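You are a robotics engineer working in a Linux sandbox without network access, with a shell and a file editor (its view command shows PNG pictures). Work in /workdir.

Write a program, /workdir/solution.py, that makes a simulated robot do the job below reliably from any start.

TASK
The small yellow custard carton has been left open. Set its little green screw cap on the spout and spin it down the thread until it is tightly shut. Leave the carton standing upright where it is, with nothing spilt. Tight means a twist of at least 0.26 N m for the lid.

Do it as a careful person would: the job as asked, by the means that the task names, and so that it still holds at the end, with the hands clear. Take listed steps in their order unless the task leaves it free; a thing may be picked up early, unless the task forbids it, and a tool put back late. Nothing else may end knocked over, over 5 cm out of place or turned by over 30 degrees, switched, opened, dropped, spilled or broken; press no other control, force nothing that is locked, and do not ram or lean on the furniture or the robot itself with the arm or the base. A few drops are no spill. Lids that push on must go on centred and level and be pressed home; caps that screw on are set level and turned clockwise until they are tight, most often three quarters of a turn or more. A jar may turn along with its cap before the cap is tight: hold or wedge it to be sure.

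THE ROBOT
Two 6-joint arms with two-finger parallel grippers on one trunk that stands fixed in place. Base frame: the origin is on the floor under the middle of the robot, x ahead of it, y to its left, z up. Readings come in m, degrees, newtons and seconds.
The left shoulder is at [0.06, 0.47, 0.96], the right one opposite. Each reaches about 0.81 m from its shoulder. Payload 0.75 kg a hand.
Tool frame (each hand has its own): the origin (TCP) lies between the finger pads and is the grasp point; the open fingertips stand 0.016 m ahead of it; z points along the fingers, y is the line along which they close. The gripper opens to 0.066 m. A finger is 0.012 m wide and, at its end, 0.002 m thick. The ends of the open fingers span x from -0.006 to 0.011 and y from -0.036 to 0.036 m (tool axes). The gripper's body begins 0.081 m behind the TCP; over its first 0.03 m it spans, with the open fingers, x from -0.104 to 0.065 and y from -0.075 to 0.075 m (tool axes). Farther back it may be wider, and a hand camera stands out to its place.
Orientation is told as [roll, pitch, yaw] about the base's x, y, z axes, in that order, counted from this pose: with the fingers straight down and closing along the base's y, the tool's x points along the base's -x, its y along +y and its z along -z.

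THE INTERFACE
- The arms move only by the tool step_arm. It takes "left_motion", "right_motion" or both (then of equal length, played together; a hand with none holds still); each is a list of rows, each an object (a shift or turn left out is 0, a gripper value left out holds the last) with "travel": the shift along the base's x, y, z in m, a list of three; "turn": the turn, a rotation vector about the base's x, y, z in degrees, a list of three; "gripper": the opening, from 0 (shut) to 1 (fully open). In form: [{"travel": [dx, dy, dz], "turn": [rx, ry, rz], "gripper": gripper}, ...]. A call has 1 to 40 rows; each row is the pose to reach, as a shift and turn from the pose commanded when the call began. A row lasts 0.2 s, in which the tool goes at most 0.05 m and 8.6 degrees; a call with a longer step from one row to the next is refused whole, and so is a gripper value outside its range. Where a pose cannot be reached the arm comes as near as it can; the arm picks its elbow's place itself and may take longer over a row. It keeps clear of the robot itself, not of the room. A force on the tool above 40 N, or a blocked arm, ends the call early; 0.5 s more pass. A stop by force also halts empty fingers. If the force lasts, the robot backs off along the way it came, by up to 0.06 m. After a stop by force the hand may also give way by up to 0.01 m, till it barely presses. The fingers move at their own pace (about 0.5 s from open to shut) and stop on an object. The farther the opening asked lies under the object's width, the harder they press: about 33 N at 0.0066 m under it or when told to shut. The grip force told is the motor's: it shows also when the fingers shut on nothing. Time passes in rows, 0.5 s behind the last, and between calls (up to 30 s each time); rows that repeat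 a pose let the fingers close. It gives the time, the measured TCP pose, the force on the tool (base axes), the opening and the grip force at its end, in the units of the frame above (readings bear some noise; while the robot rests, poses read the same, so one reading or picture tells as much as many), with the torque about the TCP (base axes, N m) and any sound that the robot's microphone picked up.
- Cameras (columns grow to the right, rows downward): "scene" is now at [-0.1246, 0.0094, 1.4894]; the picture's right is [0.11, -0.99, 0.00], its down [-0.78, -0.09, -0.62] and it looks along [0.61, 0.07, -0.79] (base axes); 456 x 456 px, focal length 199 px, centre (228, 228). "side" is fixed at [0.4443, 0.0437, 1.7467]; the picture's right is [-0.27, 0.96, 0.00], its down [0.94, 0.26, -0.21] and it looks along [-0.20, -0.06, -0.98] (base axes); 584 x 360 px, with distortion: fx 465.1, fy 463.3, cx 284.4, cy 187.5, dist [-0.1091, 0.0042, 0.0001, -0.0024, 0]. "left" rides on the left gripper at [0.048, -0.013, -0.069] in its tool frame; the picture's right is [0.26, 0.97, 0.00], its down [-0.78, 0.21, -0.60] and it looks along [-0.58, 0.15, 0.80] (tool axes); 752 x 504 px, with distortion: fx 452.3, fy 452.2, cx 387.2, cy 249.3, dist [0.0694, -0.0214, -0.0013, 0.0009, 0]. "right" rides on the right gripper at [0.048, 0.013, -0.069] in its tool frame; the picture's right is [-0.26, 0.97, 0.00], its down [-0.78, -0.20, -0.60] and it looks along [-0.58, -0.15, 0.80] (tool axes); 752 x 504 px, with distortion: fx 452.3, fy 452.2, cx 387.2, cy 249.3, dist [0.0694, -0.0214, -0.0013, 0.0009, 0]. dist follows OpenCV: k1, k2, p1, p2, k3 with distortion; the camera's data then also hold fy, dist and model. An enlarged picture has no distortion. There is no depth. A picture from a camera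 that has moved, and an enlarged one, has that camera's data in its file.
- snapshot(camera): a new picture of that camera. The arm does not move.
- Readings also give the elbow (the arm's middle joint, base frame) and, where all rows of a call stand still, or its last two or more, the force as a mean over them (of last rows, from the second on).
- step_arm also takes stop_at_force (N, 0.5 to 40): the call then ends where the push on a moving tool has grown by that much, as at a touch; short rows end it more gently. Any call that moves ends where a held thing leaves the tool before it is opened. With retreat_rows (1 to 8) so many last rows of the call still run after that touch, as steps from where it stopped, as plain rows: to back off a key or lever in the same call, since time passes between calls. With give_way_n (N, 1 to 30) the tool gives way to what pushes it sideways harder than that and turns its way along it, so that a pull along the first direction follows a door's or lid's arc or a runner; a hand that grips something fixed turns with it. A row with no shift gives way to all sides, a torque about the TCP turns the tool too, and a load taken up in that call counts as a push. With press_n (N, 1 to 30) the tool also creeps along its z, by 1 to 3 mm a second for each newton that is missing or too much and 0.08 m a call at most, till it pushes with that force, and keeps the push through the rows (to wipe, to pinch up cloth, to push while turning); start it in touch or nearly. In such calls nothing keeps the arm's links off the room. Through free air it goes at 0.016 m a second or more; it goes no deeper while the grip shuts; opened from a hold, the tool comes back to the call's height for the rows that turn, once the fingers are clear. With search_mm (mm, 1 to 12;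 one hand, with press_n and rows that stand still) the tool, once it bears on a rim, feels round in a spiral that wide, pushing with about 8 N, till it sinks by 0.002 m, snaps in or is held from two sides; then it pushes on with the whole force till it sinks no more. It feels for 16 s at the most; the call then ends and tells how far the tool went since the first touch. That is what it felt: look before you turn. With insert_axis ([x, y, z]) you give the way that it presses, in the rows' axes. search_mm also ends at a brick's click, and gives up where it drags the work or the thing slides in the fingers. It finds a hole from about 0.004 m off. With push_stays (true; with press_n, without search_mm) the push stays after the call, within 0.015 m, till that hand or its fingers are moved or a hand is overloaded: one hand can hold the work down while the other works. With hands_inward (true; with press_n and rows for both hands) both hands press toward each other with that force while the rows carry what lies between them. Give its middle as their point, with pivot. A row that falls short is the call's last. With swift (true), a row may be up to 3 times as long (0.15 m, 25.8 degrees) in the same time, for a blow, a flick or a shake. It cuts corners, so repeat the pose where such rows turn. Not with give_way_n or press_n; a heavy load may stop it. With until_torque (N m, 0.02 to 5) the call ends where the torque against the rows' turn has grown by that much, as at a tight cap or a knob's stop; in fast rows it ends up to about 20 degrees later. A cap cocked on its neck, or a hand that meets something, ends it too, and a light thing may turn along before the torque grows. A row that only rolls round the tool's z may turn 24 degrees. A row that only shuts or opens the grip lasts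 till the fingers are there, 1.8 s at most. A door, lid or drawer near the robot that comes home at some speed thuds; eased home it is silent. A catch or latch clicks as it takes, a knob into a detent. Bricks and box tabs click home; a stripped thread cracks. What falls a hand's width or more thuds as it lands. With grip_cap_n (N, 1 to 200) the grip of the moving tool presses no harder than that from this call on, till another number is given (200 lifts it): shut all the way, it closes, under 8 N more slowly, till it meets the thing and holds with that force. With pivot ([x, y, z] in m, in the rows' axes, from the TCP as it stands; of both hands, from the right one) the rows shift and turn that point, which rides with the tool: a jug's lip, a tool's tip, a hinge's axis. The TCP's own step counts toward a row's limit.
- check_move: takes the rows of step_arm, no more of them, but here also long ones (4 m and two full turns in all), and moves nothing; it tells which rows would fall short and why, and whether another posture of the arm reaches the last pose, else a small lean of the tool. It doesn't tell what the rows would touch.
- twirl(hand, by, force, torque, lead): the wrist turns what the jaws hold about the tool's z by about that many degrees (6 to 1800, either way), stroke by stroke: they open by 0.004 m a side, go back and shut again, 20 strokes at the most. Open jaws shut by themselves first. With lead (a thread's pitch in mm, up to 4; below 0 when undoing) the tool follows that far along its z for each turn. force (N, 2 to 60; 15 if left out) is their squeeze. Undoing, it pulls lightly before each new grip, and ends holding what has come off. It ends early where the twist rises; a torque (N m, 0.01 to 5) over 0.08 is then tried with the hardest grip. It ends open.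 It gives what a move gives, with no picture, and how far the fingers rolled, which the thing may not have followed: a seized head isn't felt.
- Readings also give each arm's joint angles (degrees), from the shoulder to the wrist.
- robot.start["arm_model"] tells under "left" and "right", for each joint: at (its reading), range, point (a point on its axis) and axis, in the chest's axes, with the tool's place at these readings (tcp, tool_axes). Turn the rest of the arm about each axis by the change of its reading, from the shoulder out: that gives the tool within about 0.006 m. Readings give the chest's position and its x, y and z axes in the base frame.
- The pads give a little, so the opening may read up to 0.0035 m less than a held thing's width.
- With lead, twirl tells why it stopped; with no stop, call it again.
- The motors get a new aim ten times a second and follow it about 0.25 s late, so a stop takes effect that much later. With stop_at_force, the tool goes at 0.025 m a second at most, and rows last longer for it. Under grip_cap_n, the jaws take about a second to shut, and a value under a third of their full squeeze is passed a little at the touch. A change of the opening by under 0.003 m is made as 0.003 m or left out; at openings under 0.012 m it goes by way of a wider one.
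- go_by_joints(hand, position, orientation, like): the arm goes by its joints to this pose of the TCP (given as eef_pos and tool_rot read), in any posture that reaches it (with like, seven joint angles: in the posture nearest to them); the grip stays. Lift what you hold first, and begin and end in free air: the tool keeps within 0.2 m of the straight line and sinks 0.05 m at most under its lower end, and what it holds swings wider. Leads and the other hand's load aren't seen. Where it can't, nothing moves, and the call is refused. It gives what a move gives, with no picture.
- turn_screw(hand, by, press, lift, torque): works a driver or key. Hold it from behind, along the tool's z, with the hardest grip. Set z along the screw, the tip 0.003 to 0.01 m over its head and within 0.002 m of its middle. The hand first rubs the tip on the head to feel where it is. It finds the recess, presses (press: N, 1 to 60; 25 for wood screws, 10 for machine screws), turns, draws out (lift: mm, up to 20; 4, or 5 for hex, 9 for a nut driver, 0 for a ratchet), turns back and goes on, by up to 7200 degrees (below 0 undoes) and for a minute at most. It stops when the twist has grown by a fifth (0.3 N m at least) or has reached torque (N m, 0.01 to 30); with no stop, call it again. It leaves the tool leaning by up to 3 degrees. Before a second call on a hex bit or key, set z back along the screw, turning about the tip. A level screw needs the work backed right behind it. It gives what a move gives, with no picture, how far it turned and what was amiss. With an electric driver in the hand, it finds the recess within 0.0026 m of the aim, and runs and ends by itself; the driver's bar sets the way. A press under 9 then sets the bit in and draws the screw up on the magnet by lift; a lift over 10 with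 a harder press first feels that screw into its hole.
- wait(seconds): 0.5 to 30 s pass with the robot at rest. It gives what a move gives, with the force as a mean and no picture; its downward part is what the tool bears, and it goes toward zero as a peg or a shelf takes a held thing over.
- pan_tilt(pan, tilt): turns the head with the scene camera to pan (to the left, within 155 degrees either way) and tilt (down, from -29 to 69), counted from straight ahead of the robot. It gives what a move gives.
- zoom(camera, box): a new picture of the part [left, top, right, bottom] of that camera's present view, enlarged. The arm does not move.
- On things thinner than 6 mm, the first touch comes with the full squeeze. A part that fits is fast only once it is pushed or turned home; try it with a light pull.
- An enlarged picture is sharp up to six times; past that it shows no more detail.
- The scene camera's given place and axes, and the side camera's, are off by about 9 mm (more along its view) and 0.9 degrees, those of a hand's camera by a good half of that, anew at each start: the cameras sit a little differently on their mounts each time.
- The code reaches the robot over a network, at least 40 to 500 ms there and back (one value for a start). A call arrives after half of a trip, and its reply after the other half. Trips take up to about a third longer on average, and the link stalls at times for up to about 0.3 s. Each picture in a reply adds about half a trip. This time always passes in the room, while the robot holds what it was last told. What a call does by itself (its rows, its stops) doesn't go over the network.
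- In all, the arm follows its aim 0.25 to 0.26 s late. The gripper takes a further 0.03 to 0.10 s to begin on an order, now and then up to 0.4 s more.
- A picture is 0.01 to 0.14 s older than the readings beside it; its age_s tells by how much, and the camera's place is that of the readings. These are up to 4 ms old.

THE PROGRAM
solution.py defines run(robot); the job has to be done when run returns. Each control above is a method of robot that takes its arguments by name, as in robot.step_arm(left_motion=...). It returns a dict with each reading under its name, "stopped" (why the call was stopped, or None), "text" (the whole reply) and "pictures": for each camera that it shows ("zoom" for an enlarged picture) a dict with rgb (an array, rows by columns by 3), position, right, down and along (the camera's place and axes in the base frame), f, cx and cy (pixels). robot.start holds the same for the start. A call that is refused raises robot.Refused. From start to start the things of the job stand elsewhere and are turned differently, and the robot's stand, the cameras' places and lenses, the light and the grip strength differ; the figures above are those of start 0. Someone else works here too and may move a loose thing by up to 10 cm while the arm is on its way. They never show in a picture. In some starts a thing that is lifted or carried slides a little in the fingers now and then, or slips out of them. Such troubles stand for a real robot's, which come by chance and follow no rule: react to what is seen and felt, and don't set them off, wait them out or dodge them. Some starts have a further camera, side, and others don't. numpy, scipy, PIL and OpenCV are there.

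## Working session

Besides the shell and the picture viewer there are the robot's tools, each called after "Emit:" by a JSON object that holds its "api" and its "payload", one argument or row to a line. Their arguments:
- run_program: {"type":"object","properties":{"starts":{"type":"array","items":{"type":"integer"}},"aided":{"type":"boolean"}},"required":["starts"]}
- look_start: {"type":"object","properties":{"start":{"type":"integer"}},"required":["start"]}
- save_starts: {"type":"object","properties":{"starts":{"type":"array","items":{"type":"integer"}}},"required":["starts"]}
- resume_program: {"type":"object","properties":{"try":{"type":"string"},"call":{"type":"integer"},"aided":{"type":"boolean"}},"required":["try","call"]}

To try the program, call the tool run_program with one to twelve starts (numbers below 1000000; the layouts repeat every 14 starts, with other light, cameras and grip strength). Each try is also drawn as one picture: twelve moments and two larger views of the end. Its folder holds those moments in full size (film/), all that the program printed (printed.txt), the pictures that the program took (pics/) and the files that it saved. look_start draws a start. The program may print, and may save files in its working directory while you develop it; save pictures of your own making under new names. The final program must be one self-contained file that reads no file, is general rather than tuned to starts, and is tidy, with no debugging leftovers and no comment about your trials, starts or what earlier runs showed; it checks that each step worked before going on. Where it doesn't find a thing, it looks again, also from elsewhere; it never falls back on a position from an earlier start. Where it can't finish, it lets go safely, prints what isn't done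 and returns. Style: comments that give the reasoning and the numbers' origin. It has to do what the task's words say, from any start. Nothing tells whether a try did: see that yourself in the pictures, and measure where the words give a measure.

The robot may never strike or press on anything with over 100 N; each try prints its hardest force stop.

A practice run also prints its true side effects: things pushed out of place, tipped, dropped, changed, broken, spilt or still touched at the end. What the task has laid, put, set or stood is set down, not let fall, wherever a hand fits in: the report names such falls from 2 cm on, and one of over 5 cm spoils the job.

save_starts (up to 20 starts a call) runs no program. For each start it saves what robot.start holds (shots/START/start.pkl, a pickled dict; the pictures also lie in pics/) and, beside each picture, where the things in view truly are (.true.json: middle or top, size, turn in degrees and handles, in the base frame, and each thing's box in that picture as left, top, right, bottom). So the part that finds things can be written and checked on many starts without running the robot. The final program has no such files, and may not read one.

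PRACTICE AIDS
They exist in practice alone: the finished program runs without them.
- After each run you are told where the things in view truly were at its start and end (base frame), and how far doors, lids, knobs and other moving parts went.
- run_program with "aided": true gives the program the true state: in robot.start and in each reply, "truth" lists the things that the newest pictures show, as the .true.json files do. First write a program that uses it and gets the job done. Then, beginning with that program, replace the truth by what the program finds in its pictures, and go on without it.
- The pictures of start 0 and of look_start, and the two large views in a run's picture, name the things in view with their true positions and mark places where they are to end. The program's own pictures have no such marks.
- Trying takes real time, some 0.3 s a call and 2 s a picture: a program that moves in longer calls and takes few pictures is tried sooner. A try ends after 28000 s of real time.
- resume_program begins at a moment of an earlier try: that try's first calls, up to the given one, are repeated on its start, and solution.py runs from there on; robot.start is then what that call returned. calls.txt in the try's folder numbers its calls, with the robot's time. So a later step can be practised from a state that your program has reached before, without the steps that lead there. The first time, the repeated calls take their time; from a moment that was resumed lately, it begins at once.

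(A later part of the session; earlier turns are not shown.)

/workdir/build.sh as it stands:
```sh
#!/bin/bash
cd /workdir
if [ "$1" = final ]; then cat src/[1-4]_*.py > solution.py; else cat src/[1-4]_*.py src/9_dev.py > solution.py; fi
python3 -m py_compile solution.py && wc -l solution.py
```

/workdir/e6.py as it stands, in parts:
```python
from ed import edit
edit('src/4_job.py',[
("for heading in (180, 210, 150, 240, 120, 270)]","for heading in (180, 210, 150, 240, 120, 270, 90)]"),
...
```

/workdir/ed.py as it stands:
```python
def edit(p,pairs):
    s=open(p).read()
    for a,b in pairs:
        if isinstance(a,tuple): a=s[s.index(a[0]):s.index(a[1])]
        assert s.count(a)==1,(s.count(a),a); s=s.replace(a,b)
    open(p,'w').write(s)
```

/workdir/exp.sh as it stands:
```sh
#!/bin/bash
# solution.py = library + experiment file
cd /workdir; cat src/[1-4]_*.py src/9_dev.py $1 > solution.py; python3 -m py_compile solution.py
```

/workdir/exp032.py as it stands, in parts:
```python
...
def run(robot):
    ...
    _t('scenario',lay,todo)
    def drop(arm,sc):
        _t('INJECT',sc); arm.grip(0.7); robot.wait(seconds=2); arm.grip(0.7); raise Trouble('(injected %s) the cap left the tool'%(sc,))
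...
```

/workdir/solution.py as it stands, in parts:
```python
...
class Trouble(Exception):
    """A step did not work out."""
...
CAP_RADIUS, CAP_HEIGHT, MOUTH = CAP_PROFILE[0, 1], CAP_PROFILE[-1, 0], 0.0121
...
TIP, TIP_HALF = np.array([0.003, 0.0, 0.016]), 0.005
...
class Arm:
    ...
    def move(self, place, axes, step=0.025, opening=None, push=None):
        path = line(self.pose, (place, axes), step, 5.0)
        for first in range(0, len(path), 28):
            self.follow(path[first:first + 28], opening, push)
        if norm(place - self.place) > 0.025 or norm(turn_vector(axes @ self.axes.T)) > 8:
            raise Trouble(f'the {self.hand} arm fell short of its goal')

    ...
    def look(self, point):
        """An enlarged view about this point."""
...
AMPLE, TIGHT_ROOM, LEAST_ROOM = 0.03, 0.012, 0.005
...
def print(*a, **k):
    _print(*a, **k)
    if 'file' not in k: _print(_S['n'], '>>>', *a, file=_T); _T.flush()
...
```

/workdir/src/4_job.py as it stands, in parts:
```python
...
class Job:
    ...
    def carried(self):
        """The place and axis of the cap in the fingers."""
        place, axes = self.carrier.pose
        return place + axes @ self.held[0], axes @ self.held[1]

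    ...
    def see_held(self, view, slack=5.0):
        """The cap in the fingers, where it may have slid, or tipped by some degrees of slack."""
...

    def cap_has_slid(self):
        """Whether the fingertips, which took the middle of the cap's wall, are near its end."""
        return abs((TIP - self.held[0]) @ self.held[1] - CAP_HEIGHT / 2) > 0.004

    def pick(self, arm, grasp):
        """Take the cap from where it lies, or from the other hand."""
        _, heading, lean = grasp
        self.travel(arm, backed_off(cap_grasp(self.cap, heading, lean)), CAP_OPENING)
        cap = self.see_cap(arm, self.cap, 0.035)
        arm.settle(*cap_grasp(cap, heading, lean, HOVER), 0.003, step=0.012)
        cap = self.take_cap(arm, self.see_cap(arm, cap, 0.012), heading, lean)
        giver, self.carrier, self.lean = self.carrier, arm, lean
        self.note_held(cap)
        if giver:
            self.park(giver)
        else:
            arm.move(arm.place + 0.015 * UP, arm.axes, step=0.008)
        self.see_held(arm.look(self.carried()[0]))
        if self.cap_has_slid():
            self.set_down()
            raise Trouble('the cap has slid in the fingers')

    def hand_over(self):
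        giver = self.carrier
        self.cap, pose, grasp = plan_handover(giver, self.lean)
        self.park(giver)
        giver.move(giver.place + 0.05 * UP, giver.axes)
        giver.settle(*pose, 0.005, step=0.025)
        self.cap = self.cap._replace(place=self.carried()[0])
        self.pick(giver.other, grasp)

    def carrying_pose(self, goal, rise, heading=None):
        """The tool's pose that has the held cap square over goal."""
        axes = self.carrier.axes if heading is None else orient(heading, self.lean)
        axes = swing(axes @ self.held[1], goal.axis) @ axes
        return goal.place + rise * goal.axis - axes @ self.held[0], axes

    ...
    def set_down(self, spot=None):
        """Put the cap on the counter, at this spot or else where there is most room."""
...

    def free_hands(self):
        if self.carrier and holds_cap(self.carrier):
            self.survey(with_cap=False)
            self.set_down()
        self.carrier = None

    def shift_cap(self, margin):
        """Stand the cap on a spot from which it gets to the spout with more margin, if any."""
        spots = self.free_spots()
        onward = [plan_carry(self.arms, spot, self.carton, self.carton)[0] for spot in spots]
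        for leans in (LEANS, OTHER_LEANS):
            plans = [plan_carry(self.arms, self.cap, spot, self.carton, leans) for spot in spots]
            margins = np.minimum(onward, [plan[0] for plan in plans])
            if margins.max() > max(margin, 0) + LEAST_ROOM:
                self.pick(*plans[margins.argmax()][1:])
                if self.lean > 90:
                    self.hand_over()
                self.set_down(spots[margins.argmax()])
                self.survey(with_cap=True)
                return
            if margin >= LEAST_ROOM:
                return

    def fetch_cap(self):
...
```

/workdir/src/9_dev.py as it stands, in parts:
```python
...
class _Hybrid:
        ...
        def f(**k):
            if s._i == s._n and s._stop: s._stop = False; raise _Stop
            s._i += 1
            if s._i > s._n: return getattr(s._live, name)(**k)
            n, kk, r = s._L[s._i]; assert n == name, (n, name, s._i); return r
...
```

```bash
cd /workdir && grep -n "Trouble" -B8 -A6 runs/036_start12/trace.txt | cut -c1-190;  for s in 12 7 11; do echo "#### $s"; grep -n "INJECT\|Trouble\|== \|INSPECTED\|poses" runs/036_start$s/trace.txt | cut -c1-200; done; echo; sed -n '/INJECT/,/seat_cap/p' runs/036_start19/trace.txt | cut -c1-180 | grep -v "L move"
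```

```text
16-18   R grip [417.9 -60.2 901.6] [39 37  0] gap 26.1 eff [-0.4  0.6  1.1 -0.1 -0.4] -0.07 tz -0.13 lid [409 -50 896] y90 t0 cus [405  54 956] y-16 t0
17-19   R move [417.5 -60.1 916.4] [39 37  0] err [-0.4  0.1 -0.2]
18-20     cap_outline q0.96 [418.3 -58.9 896.6] [2.6 2. ]   lid [410 -50 911] y90 t0 cus [405  54 956] y-16 t0
19-20 == set_down
20-21   R move [395.7 -79.2 956.9] [39 37  0] err [1.3 0.4 0.7]
21-22   R move [ 394.7  -78.6 1077.6] [40 37  0] err [-1.   0.6 -0.4]
22-23   R move [ 501.4   36.2 1069.2] [49 41  0] err [ -9.6 -11.3  -8.8]
23-25   R move [511.6  45.3 974.5] [46 43  2] err [ 0.6 -2.2 27.3]
24:25 >>> Trouble: the right arm fell short of its goal.
25-25 == survey
26-26   R move [ 490.    21.8 1026.7] [48 44  1] err [ 0.6  2.2 15.5]
27-27   R move [ 489.8   22.6 1073.3] [48 44  1] err [-0.2  0.8 -4.7]
28-28   R move [ 398.1 -300.3 1135.6] [20 26  0] err [-1.9 -0.3 15.6]
29-30     locate_carton q0.75 [ 411.6   53.4 1026.5] [-0.7 -0.6] yaw 164  lid [ 394 -297 1127] y70 t11 cus [405  54 956] y-15 t0
30-30 == set_down
#### 12
4:4 == survey
6:6 == pick right Grasp(room=0.03, heading=np.float64(39.58662543501748), lean=40)
19:20 == set_down
24:25 >>> Trouble: the right arm fell short of its goal.
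25:25 == survey
30:30 == set_down
37:37 == survey
45:47     poses q0.90 t3 h-160 | q0.90 t84 h118 | q0.65 t66 h68 | q0.65 t16 h-75 | q0.64 t55 h158 [337.  -54.5 885. ] lid [333 -52 895] y85 t0 cus [405  54 956] y-15 t0
47:49     poses q0.90 t4 h-172 | q0.85 t86 h160 | q0.70 t6 h48 | q0.64 t72 h119 | q0.62 t17 h-43 [341.8 -56.  889.6] lid [333 -52 895] y85 t0 cus [405  54 956] y-15 t0
50:51     INSPECTED t4 h-172 [341.8 -56.  889.6] lid [333 -52 895] y85 t0 cus [405  54 956] y-15 t0
51:51 == pick left Grasp(room=0.03, heading=np.float64(-31.823326528103976), lean=35)
62:62 == seat_cap
#### 7
4:4 == survey
6:6 == pick left Grasp(room=0.03, heading=np.float64(-52.850958152568985), lean=35)
17:17 == set_down
26:26 INJECT ('put', 0.495, 0.224)
27:26 >>> Trouble: (injected ('put', 0.495, 0.224)).
28:26 == survey
37:40     poses q0.94 t2 h-24 | q0.82 t126 h101 | q0.42 t95 h177 | q0.39 t86 h53 | q0.36 t176 h172 [491.5 220.6 884.6] lid [500 226 895] y55 t0 cus [393 188 956] y-1 t0
39:44     poses q0.94 t1 h0 | q0.82 t127 h132 | q0.42 t177 h167 | q0.32 t152 h-51 | q0.32 t87 h-168 [495.6 213.5 882.4] lid [500 226 895] y55 t0 cus [393 188 956] y-1 t0
43:47     INSPECTED t1 h0 [495.5 213.5 882.4] lid [500 226 895] y55 t0 cus [393 188 956] y-1 t0
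44:47 == shift_cap 0.0
45:47 == pick left Grasp(room=np.float64(0.013470112626373404), heading=np.float64(-80.49140017619601), lean=45)
56:58 == seat_cap
#### 11
4:4 == survey
6:6 == pick left Grasp(room=0.03, heading=np.float64(-53.2159348280731), lean=35)
17:17 == set_down
26:26 INJECT ('put', 0.51, 0.22)
27:26 >>> Trouble: (injected ('put', 0.51, 0.22)).
28:26 == survey
37:41     poses q0.92 t3 h98 | q0.83 t114 h108 | q0.46 t63 h75 | q0.42 t179 h92 | q0.40 t11 h-119 [517.6 210.7 900.6] lid [508 215 895] y75 t0 cus [408 185 956] y-4 t0
39:44     poses q0.93 t2 h88 | q0.81 t115 h153 | q0.46 t76 h-166 | q0.44 t177 h-136 | q0.42 t74 h114 [515.3 217.6 891.4] lid [508 215 895] y75 t0 cus [408 185 956] y-4 t0
43:47     INSPECTED t2 h88 [515.3 217.6 891.5] lid [508 215 895] y75 t0 cus [408 185 956] y-4 t0
44:47 == pick left Grasp(room=np.float64(0.021504531968330028), heading=np.float64(-69.00420530384862), lean=45)
55:58 == seat_cap

27 INJECT ('spout', 0, 0.025, 0.001)
28   L grip [ 422.2  193.6 1038.8] [-39  44   1] gap 46.0 eff [-0.3 -0.4 -0.8 -0.1  0.2] -0.07 tz 0.03 lid [ 422  189 1016] y115 t7 cus [437 167 956] y127 t0
29   L grip [ 422.5  193.8 1039.2] [-39  44   1] gap 46.0 eff [-0.2 -0.3  0.8 -0.1 -0.3] -0.08 tz 0.02 lid [ 422  189 1016] y115 t7 cus [437 167 956] y127 t0
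29 >>> Trouble: (injected ('spout', 0, 0.025, 0.001)) the cap left the tool.
29 == survey
33     locate_carton q0.57 [ 463.6  169.8 1000.5] [-0.6 -1.2] yaw 107  lid [ 422  189 1016] y115 t7 cus [437 167 956] y127 t0
36   L settle [ 404.   222.7 1086.4] [-58  35   0] err [0.6 0.9 2. ]
37     poses q0.60 t5 h134 | q0.58 t93 h127 | q0.54 t28 h166 | q0.51 t46 h121 | q0.50 t70 h155 [ 423.   188.3 1005.1] lid [ 422  189 1016] y115 t7 cus [437 167 956] y127 t0
38   L settle [ 395.   236.3 1089.4] [-58  35   0] err [-1.   0.9  2.5]
39     poses q0.58 t98 h126 | q0.57 t6 h134 | q0.56 t16 h-52 | q0.53 t74 h153 | q0.46 t74 h105 [ 425.2  184.1 1009.2] lid [ 422  189 1016] y115 t7 cus [437 167 956] y127 t0
41   L settle [ 387.4  248.5 1087.4] [-58  35   0] err [-0.6  0.4  0.1]
42     poses q0.62 t104 h125 | q0.62 t5 h131 | q0.56 t16 h-53 | q0.54 t177 h26 | q0.49 t79 h103 [ 425.   183.  1009.6] lid [ 422  189 1016] y115 t7 cus [437 167 956] y127 t0
43   L settle [ 387.8  202.  1081.5] [-19  35   1] err [-0.2  0.3 -2.9]
44     poses q0.62 t95 h173 | q0.61 t5 h152 | q0.51 t177 h-71 | q0.47 t63 h144 | q0.47 t51 h-158 [ 430.1  193.4 1008. ] lid [ 422  189 1016] y115 t7 cus [437 167 956] y127 t0
45     INSPECTED t5 h148 [ 426.5  193.7 1003.3] lid [ 422  189 1016] y115 t7 cus [437 167 956] y127 t0
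47     cap_outline q0.48 [456.1 178.6 975.9] [ 8.1 -2.3]   lid [ 422  189 1016] y115 t7 cus [437 167 956] y127 t0
49   L settle [ 405.2  193.9 1077.1] [-39  34   0] err [-1.4  0.   1.7]
50     cap_outline q0.56 [ 429.5  189.6 1001.3] [ 2.4 -0. ]   lid [ 422  189 1016] y115 t7 cus [437 167 956] y127 t0
51   L settle [ 421.6  195.8 1034.7] [-38  34  -2] err [-0.6 -0.8  1.4]
52     locate_capped q0.26 [ 425.   190.7 1005.8] [-3.9  3. ]  depth 1.2 lid [ 422  189 1016] y115 t7 cus [437 167 956] y127 t0
53     cap_outline q0.65 [ 428.   188.5 1004.3] [-1.5  0.7]   lid [ 422  189 1016] y115 t7 cus [437 167 956] y127 t0
54   L settle [ 419.4  197.6 1037.5] [-39  37   0] err [0.9 1.7 1.8]
55     locate_capped q0.23 [ 425.1  191.2 1005.5] [-3.6  2.9]  depth 1.0 lid [ 422  189 1016] y115 t7 cus [437 167 956] y127 t0
56     cap_outline q0.64 [ 428.1  189.3 1004.2] [-1.5 -0.2]   lid [ 422  189 1016] y115 t7 cus [437 167 956] y127 t0
57   L settle [ 414.7  199.1 1040.6] [-40  36   2] err [-0.5  0.3 -1. ]
58     locate_capped q0.16 [ 424.9  191.3 1006. ] [ 0.5 -2.9]  depth 6.0 lid [ 422  189 1016] y115 t7 cus [437 167 956] y127 t0
59     cap_outline q0.68 [ 425.1  191.  1005.3] [-3.5  2.8]   lid [ 422  189 1016] y115 t7 cus [437 167 956] y127 t0
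60   L settle [ 415.5  197.8 1033.7] [-39  39   0] err [-0.9 -0.3  0.5]
61     locate_capped q0.17 [ 424.9  191.4 1005.4] [-3.6  2.2]  depth 2.5 lid [ 422  189 1016] y115 t7 cus [437 167 956] y127 t0
62     cap_outline q0.71 [ 424.9  191.5 1005.4] [-3.6  2.1]   lid [ 422  189 1016] y115 t7 cus [437 167 956] y127 t0
62 == survey
66     locate_carton q0.57 [ 463.4  169.8 1000.7] [-0.5 -1.1] yaw 107  lid [ 422  189 1016] y115 t7 cus [437 167 956] y127 t0
66 == pick left Grasp(room=0.03, heading=np.float64(-37.39795781977251), lean=35)
70     cap_outline q0.51 [ 424.7  191.2 1004.2] [-3.4  5.7]   lid [ 422  189 1016] y115 t7 cus [437 167 956] y127 t0
71   L settle [ 412.3  202.  1035.1] [-35  41  -3] err [-1.7  1.   0.6]
72     cap_outline q0.74 [ 425.2  190.9 1005.2] [-3.5  2.4]   lid [ 422  189 1016] y115 t7 cus [437 167 956] y127 t0
76   L settle [ 421.   194.  1024.2] [-38  39   0] err [-0.8  0.6 -0.4]
77     cap_outline q0.71 [ 425.5  191.  1005.8] [-3.6  2.5]   lid [ 422  189 1016] y115 t7 cus [437 167 956] y127 t0
78   L grip [ 420.5  193.8 1023.9] [-38  39   0] gap 26.2 eff [-0.4 -0.  -0.3  0.1  0.2] 0.07 tz -0.03 lid [ 421  188 1017] y115 t8 cus [437 167 956] y127 t0
80     cap_outline q1.00 [ 424.5  189.2 1018.8] [-1.8  5.5]   lid [ 421  187 1028] y115 t8 cus [437 167 956] y127 t0
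80 == seat_cap
```

```bash
cd /workdir && cat exp028.py; ls runs | grep ^028; for d in runs/028*; do echo $d; cat $d/printed.txt | head -8; done; grep -l Trouble runs/0{27,29,30,35}*/printed.txt | xargs grep Trouble | cut -c1-170
```

```text
# ---- fault injection (practice only)
_LAY=[(.43,.09),(.527,-.032),(.439,.1),(.453,.124),(.473,.087),(.437,.167),(.485,.07),(.393,.188),(.426,.192),(.544,.113),(.448,.122),(.408,.185),(.405,.054),(.528,.161)]
_run2=run
def run(robot):
    c=_lib.thing(robot.start,'custard carton')['centre']
    lay=int(np.argmin([np.hypot(c[0]-x,c[1]-y) for x,y in _LAY]))
    sc=eval(open('/workdir/scenario.txt').read()).get(lay,('none',))
    _t('scenario',lay,sc); done=[]
    sv=Job.survey
    def survey(self,with_cap):
        sv(self,with_cap)
        if not done and sc[0] in('cap','carton'):
            done.append(1); f=getattr(self,sc[0]); setattr(self,sc[0],f._replace(place=f.place+[sc[1],sc[2],0]))
    Job.survey=survey
    def drop(arm):
        done.append(1); arm.grip(0.6); arm.grip(0.0); raise Trouble('(injected) the cap left the tool')
    pk=Job.pick
    def pick(self,arm,grasp):
        pk(self,arm,grasp)
        if not done and sc[0]=='drop':
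            arm.move(arm.place+sc[1]*UP,arm.axes); drop(arm)
    Job.pick=pick
    _run2(robot)
028_start0
028_start1042
028_start19
028_start2
028_start2043
028_start3
028_start4
028_start9
runs/028_start0
Trouble: the cap is not where it was.
The cap sits 4.7 mm deep on the spout.
The cap is 7.5 mm deep and takes a twist of 0.37 N m.
The cap is 7.6 mm deep and takes a twist of 0.51 N m.
The carton is tightly shut.
runs/028_start1042
Trouble: (injected) the cap left the tool.
The cap sits 4.7 mm deep on the spout.
The cap is 7.6 mm deep and takes a twist of 0.61 N m.
The cap is 7.5 mm deep and takes a twist of 0.56 N m.
The carton is tightly shut.
runs/028_start19
Trouble: (injected) the cap left the tool.
The cap sits 4.6 mm deep on the spout.
The cap is 7.6 mm deep and takes a twist of 0.43 N m.
The cap is 7.7 mm deep and takes a twist of 0.36 N m.
The carton is tightly shut.
runs/028_start2
Trouble: (injected) the cap left the tool.
The cap sits 4.7 mm deep on the spout.
The cap is 5.5 mm deep and takes a twist of 0.00 N m.
The cap is 6.4 mm deep and takes a twist of 0.00 N m.
The cap is 7.0 mm deep and takes a twist of 0.04 N m.
The cap is 7.5 mm deep and takes a twist of 0.45 N m.
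The cap is 7.6 mm deep and takes a twist of 0.41 N m.
The carton is tightly shut.
runs/028_start2043
The cap sits 4.6 mm deep on the spout.
The cap is 5.0 mm deep and takes a twist of 0.06 N m.
The cap is 5.5 mm deep and takes a twist of 0.00 N m.
The cap is 6.0 mm deep and takes a twist of 0.00 N m.
The cap is 6.6 mm deep and takes a twist of 0.04 N m.
The cap is 7.0 mm deep and takes a twist of 0.00 N m.
The cap is 7.5 mm deep and takes a twist of 0.39 N m.
The cap is 7.5 mm deep and takes a twist of 0.52 N m.
runs/028_start3
Trouble: the carton has been moved.
The cap sits 4.6 mm deep on the spout.
The cap is 6.9 mm deep and takes a twist of 0.02 N m.
The cap is 7.4 mm deep and takes a twist of 0.29 N m.
The cap is 7.5 mm deep and takes a twist of 0.38 N m.
The carton is tightly shut.
runs/028_start4
Trouble: (injected) the cap left the tool.
The cap sits 4.7 mm deep on the spout.
The cap is 5.5 mm deep and takes a twist of 0.00 N m.
The cap is 6.3 mm deep and takes a twist of 0.00 N m.
The cap is 6.9 mm deep and takes a twist of 0.06 N m.
The cap is 7.5 mm deep and takes a twist of 0.36 N m.
The cap is 7.6 mm deep and takes a twist of 0.38 N m.
The carton is tightly shut.
runs/028_start9
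The cap sits 4.7 mm deep on the spout.
The cap is 6.0 mm deep and takes a twist of 0.05 N m.
The cap is 6.8 mm deep and takes a twist of 0.04 N m.
The cap is 7.4 mm deep and takes a twist of 0.23 N m.
The cap is 7.5 mm deep and takes a twist of 0.54 N m.
The carton is tightly shut.
runs/027_start2043/printed.txt:Trouble: the right arm fell short of its goal.
runs/027_start2043/printed.txt:Trouble: the right arm fell short of its goal.
runs/027_start2043/printed.txt:Trouble: the right arm fell short of its goal.
runs/027_start2043/printed.txt:Trouble: the right arm fell short of its goal.
runs/030_start126005/printed.txt:Trouble: the left arm was stopped: stopped in row 4 (left hand): the held thing left the tool; the commanded pose is now the measured one
runs/030_start126005/printed.txt:Trouble: the left arm fell short of its goal.
runs/030_start126005/printed.txt:Trouble: the left arm fell short of its goal.
runs/030_start126005/printed.txt:Trouble: the left arm fell short of its goal.
runs/030_start126005/printed.txt:Trouble: the carton has been moved.
runs/030_start126005/printed.txt:Trouble: the carton has been moved.
runs/030_start126005/printed.txt:Trouble: the cap does not go onto the spout.
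runs/030_start126005/printed.txt:Trouble: the cap does not go onto the spout.
runs/030_start126005/printed.txt:Trouble: the left arm was stopped: stopped in row 10 (left hand): the held thing left the tool; the commanded pose is now the measured on
runs/035_start200135/printed.txt:Trouble: the cap has slid in the fingers.
```

```bash
cd /workdir && cat >> exp032.py <<'E'
E
python3 - <<'E'
s=open('/workdir/exp032.py').read()
s=s.replace("    def drop(arm,sc):","""    if todo and todo[0][0] in ('cap','carton'):
        sc0=todo.pop(0); done=[]; sv0=Job.survey
        def survey(self,with_cap):
            sv0(self,with_cap)
            if not done: done.append(1); f=getattr(self,sc0[0]); setattr(self,sc0[0],f._replace(place=f.place+[sc0[1],sc0[2],0]))
        Job.survey=survey
    def drop(arm,sc):""")
open('/workdir/exp032.py','w').write(s)
open('/workdir/scenario.txt','w').write(repr({0:[('cap',0.02,-0.09)],3:[('carton',0.03,0.09)],6:[('carton',-0.09,0.03)],2:[('put',0.535,0.165)]}))
E
./exp.sh exp032.py
```

```text
(no output)
```

Emit:
{"api": "run_program", "payload": {
  "starts": [14,17,20,16],
  "aided": true
}}

```text
start 14: the program ran to its end; ended at 114 s after 74 calls; force stops 0; side effects: none; picture: runs/037_start14/film.png
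truly, at the start (base frame, m): custard carton middle [0.43, 0.09, 0.956], turned -17.0 degrees; lid middle [0.41, -0.05, 0.895], turned 90.0 degrees; mug middle [0.609, 0.063, 1.294], turned -122.0 degrees; mug middle [0.61, 0.231, 1.294], turned -129.0 degrees; soup bowl middle [0.664, -0.107, 1.281], turned -89.0 degrees; apple middle [0.66, -0.1, 0.923], turned -170.0 degrees; apple middle [0.66, 0.1, 0.92], turned 90.0 degrees
truly, at the end (base frame, m): custard carton middle [0.429, 0.09, 0.956], turned -17.0 degrees; fruit bowl middle [0.55, 0.5, 0.932], turned 90.0 degrees; mug middle [0.613, 0.395, 1.294], turned -120.0 degrees; lid middle [0.429, 0.09, 1.024], turned 72.0 degrees; mug middle [0.61, 0.231, 1.294], turned -129.0 degrees; soup bowl middle [0.668, -0.308, 1.281], turned -90.0 degrees
truly, parts that move: dresser top drawer slides from 0 (shut) to 300 (open) mm: 0 at the start, 0 to 0 on the way, 0 at the end; dresser third drawer slides from 0 (shut) to 300 (open) mm: 0 at the start, 0 to 0 on the way, 0 at the end
Trouble: the cap is not where it was.
The cap sits 4.6 mm deep on the spout.
done

start 17: the program ran to its end; ended at 89 s after 56 calls; force stops 0; side effects: none; picture: runs/037_start17/film.png
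truly, at the start (base frame, m): custard carton middle [0.453, 0.124, 0.956], turned -63.0 degrees; lid middle [0.41, -0.1, 0.895], turned 90.0 degrees; mug middle [0.61, 0.181, 1.294], turned -129.0 degrees; mug middle [0.609, 0.013, 1.294], turned -122.0 degrees; mug middle [0.613, 0.345, 1.294], turned -120.0 degrees; fruit bowl middle [0.55, 0.45, 0.932], turned 90.0 degrees; soup bowl middle [0.664, -0.157, 1.281], turned -89.0 degrees; apple middle [0.66, 0.05, 0.92], turned 90.0 degrees; apple middle [0.66, -0.15, 0.923], turned -170.0 degrees; apple middle [0.66, -0.05, 0.92], turned 140.0 degrees
truly, at the end (base frame, m): custard carton middle [0.453, 0.124, 0.956], turned -63.0 degrees; fruit bowl middle [0.55, 0.45, 0.932], turned 90.0 degrees; lid middle [0.453, 0.124, 1.024], turned 95.0 degrees; mug middle [0.613, 0.345, 1.294], turned -120.0 degrees; soup bowl middle [0.668, -0.358, 1.281], turned -90.0 degrees; mug middle [0.61, 0.181, 1.294], turned -129.0 degrees; cake plate middle [0.681, 0.572, 1.26], turned -81.0 degrees; cake plate middle [0.681, 0.572, 1.269], turned -58.0 degrees; cake plate middle [0.681, 0.572, 1.279], turned -35.0 degrees; dresser top drawer middle [0.482, -0.342, 0.739], slid to 0.0 (shut 0.0, open 0.3); cake plate middle [0.681, 0.572, 1.288], turned -12.0 degrees; cake plate middle [0.681, 0.572, 1.297], turned 11.0 degrees
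truly, parts that move: dresser top drawer slides from 0 (shut) to 300 (open) mm: 0 at the start, 0 to 0 on the way, 0 at the end; dresser third drawer slides from 0 (shut) to 300 (open) mm: 0 at the start, 0 to 0 on the way, 0 at the end
Trouble: the carton has been moved.
The cap sits 4.6 mm deep on the spout.
done

start 20: the program ran to its end; ended at 84 s after 54 calls; force stops 0; side effects: none; picture: runs/037_start20/film.png
truly, at the start (base frame, m): custard carton middle [0.485, 0.07, 0.956], turned -48.0 degrees; lid middle [0.41, -0.05, 0.895], turned 90.0 degrees; fruit bowl middle [0.55, 0.5, 0.932], turned 90.0 degrees; mug middle [0.609, 0.063, 1.294], turned -122.0 degrees; soup bowl middle [0.664, -0.107, 1.281], turned -89.0 degrees; apple middle [0.66, -0.1, 0.923], turned -170.0 degrees; apple middle [0.66, 0.0, 0.92], turned 140.0 degrees
truly, at the end (base frame, m): custard carton middle [0.484, 0.07, 0.956], turned -47.0 degrees; fruit bowl middle [0.55, 0.5, 0.932], turned 90.0 degrees; mug middle [0.613, 0.395, 1.294], turned -120.0 degrees; mug middle [0.61, 0.231, 1.294], turned -129.0 degrees; lid middle [0.484, 0.07, 1.024], turned 104.0 degrees; soup bowl middle [0.668, -0.308, 1.281], turned -90.0 degrees
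truly, parts that move: dresser top drawer slides from 0 (shut) to 300 (open) mm: 0 at the start, 0 to 0 on the way, 0 at the end; dresser third drawer slides from 0 (shut) to 300 (open) mm: 0 at the start, 0 to 0 on the way, 0 at the end
Trouble: the carton has been moved.
The cap sits 4.7 mm deep on the spout.
done

start 16: the program ran to its end; ended at 125 s after 90 calls; force stops 0; side effects: none; picture: runs/037_start16/film.png
truly, at the start (base frame, m): custard carton middle [0.439, 0.1, 0.956], turned 89.0 degrees; lid middle [0.41, -0.05, 0.895], turned 90.0 degrees; mug middle [0.61, 0.231, 1.294], turned -129.0 degrees; mug middle [0.609, 0.063, 1.294], turned -122.0 degrees; soup bowl middle [0.664, -0.107, 1.281], turned -89.0 degrees; mug middle [0.613, 0.395, 1.294], turned -120.0 degrees; apple middle [0.66, -0.1, 0.923], turned -170.0 degrees; apple middle [0.66, 0.1, 0.92], turned 90.0 degrees; apple middle [0.66, 0.0, 0.92], turned 140.0 degrees; apple middle [0.66, -0.2, 0.92], turned -120.0 degrees
truly, at the end (base frame, m): custard carton middle [0.438, 0.101, 0.956], turned 88.0 degrees; fruit bowl middle [0.55, 0.5, 0.932], turned 90.0 degrees; mug middle [0.613, 0.395, 1.294], turned -120.0 degrees; lid middle [0.438, 0.101, 1.024], turned 62.0 degrees; mug middle [0.61, 0.231, 1.294], turned -129.0 degrees; soup bowl middle [0.668, -0.308, 1.281], turned -90.0 degrees
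truly, parts that move: dresser top drawer slides from 0 (shut) to 300 (open) mm: 0 at the start, 0 to 0 on the way, 0 at the end; dresser third drawer slides from 0 (shut) to 300 (open) mm: 0 at the start, 0 to 0 on the way, 0 at the end
Trouble: (injected ('put', 0.535, 0.165)).
The cap sits 4.6 mm deep on the spout.
done
```

```bash
cd /workdir && python3 - <<'E'
from ed import edit
edit('src/4_job.py',[
(("    def cap_has_slid(self):","    def pick(self"),'''    def check_hold(self):
        """The fingertips took the middle of the cap's wall. If they are near its end now, it is
        put down to be taken anew."""
        if abs((TIP - self.held[0]) @ self.held[1] - CAP_HEIGHT / 2) > 0.004:
            self.set_down()
            raise Trouble('the cap has slid in the fingers')

'''),
("""        self.see_held(arm.look(self.carried()[0]))
        if self.cap_has_slid():
            self.set_down()
            raise Trouble('the cap has slid in the fingers')
""","""        self.see_held(arm.look(self.carried()[0]))
        self.check_hold()
"""),
("""        if self.cap_has_slid():
            self.set_down()
            raise Trouble('the cap has slid in the fingers')
        arm.move(*self.carrying_pose(spout, 0.016)""","""        self.check_hold()
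        arm.move(*self.carrying_pose(spout, 0.016)"""),
("""            if margin >= LEAST_ROOM:
                return
""","""            if margin >= LEAST_ROOM:  # a narrow way is safer than an awkward grasp
                return
"""),
("""    def hand_over(self):
""",'''    def hand_over(self):
        """Turn over a cap that is held by its open end, by passing it to the other hand."""
'''),
("""    def free_hands(self):
""",'''    def free_hands(self):
        """Put down a cap that a failed step has left in the fingers."""
'''),
])
E
awk 'length>102 {print FILENAME": "FNR}' src/[1-4]_*.py; ./build.sh final; python3 -m pyflakes solution.py 2>&1 | head; grep -n -i "open(\|pickle\|truth\|trial\|earlier\|debug\|start [0-9]\|sys\.\|import " solution.py; python3 - <<'E'
import ast,re
s=open('/workdir/solution.py').read(); t=ast.parse(s)
names=[n.name for n in ast.walk(t) if isinstance(n,(ast.FunctionDef,ast.ClassDef))]+[x.id for n in t.body if isinstance(n,ast.Assign) for tg in n.targets for x in ast.walk(tg) if isinstance(x,ast.Name)]
print('unused:',[n for n in names if len(re.findall(r'\b'+n+r'\b',s))<2])
E
cp -r src src_v038; python3 -c "print([310000+29*k for k in range(14)],[(310000+29*k)%14 for k in range(14)])"
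```

```text
1492 solution.py
python3.13: No module named pyflakes
11:from collections import namedtuple
12:from contextlib import suppress
14:import cv2
15:import numpy as np
16:from scipy.ndimage import map_coordinates
17:from scipy.spatial.transform import Rotation
unused: []
[310000, 310029, 310058, 310087, 310116, 310145, 310174, 310203, 310232, 310261, 310290, 310319, 310348, 310377] [12, 13, 0, 1, 2, 3, 4, 5, 6, 7, 8, 9, 10, 11]
```

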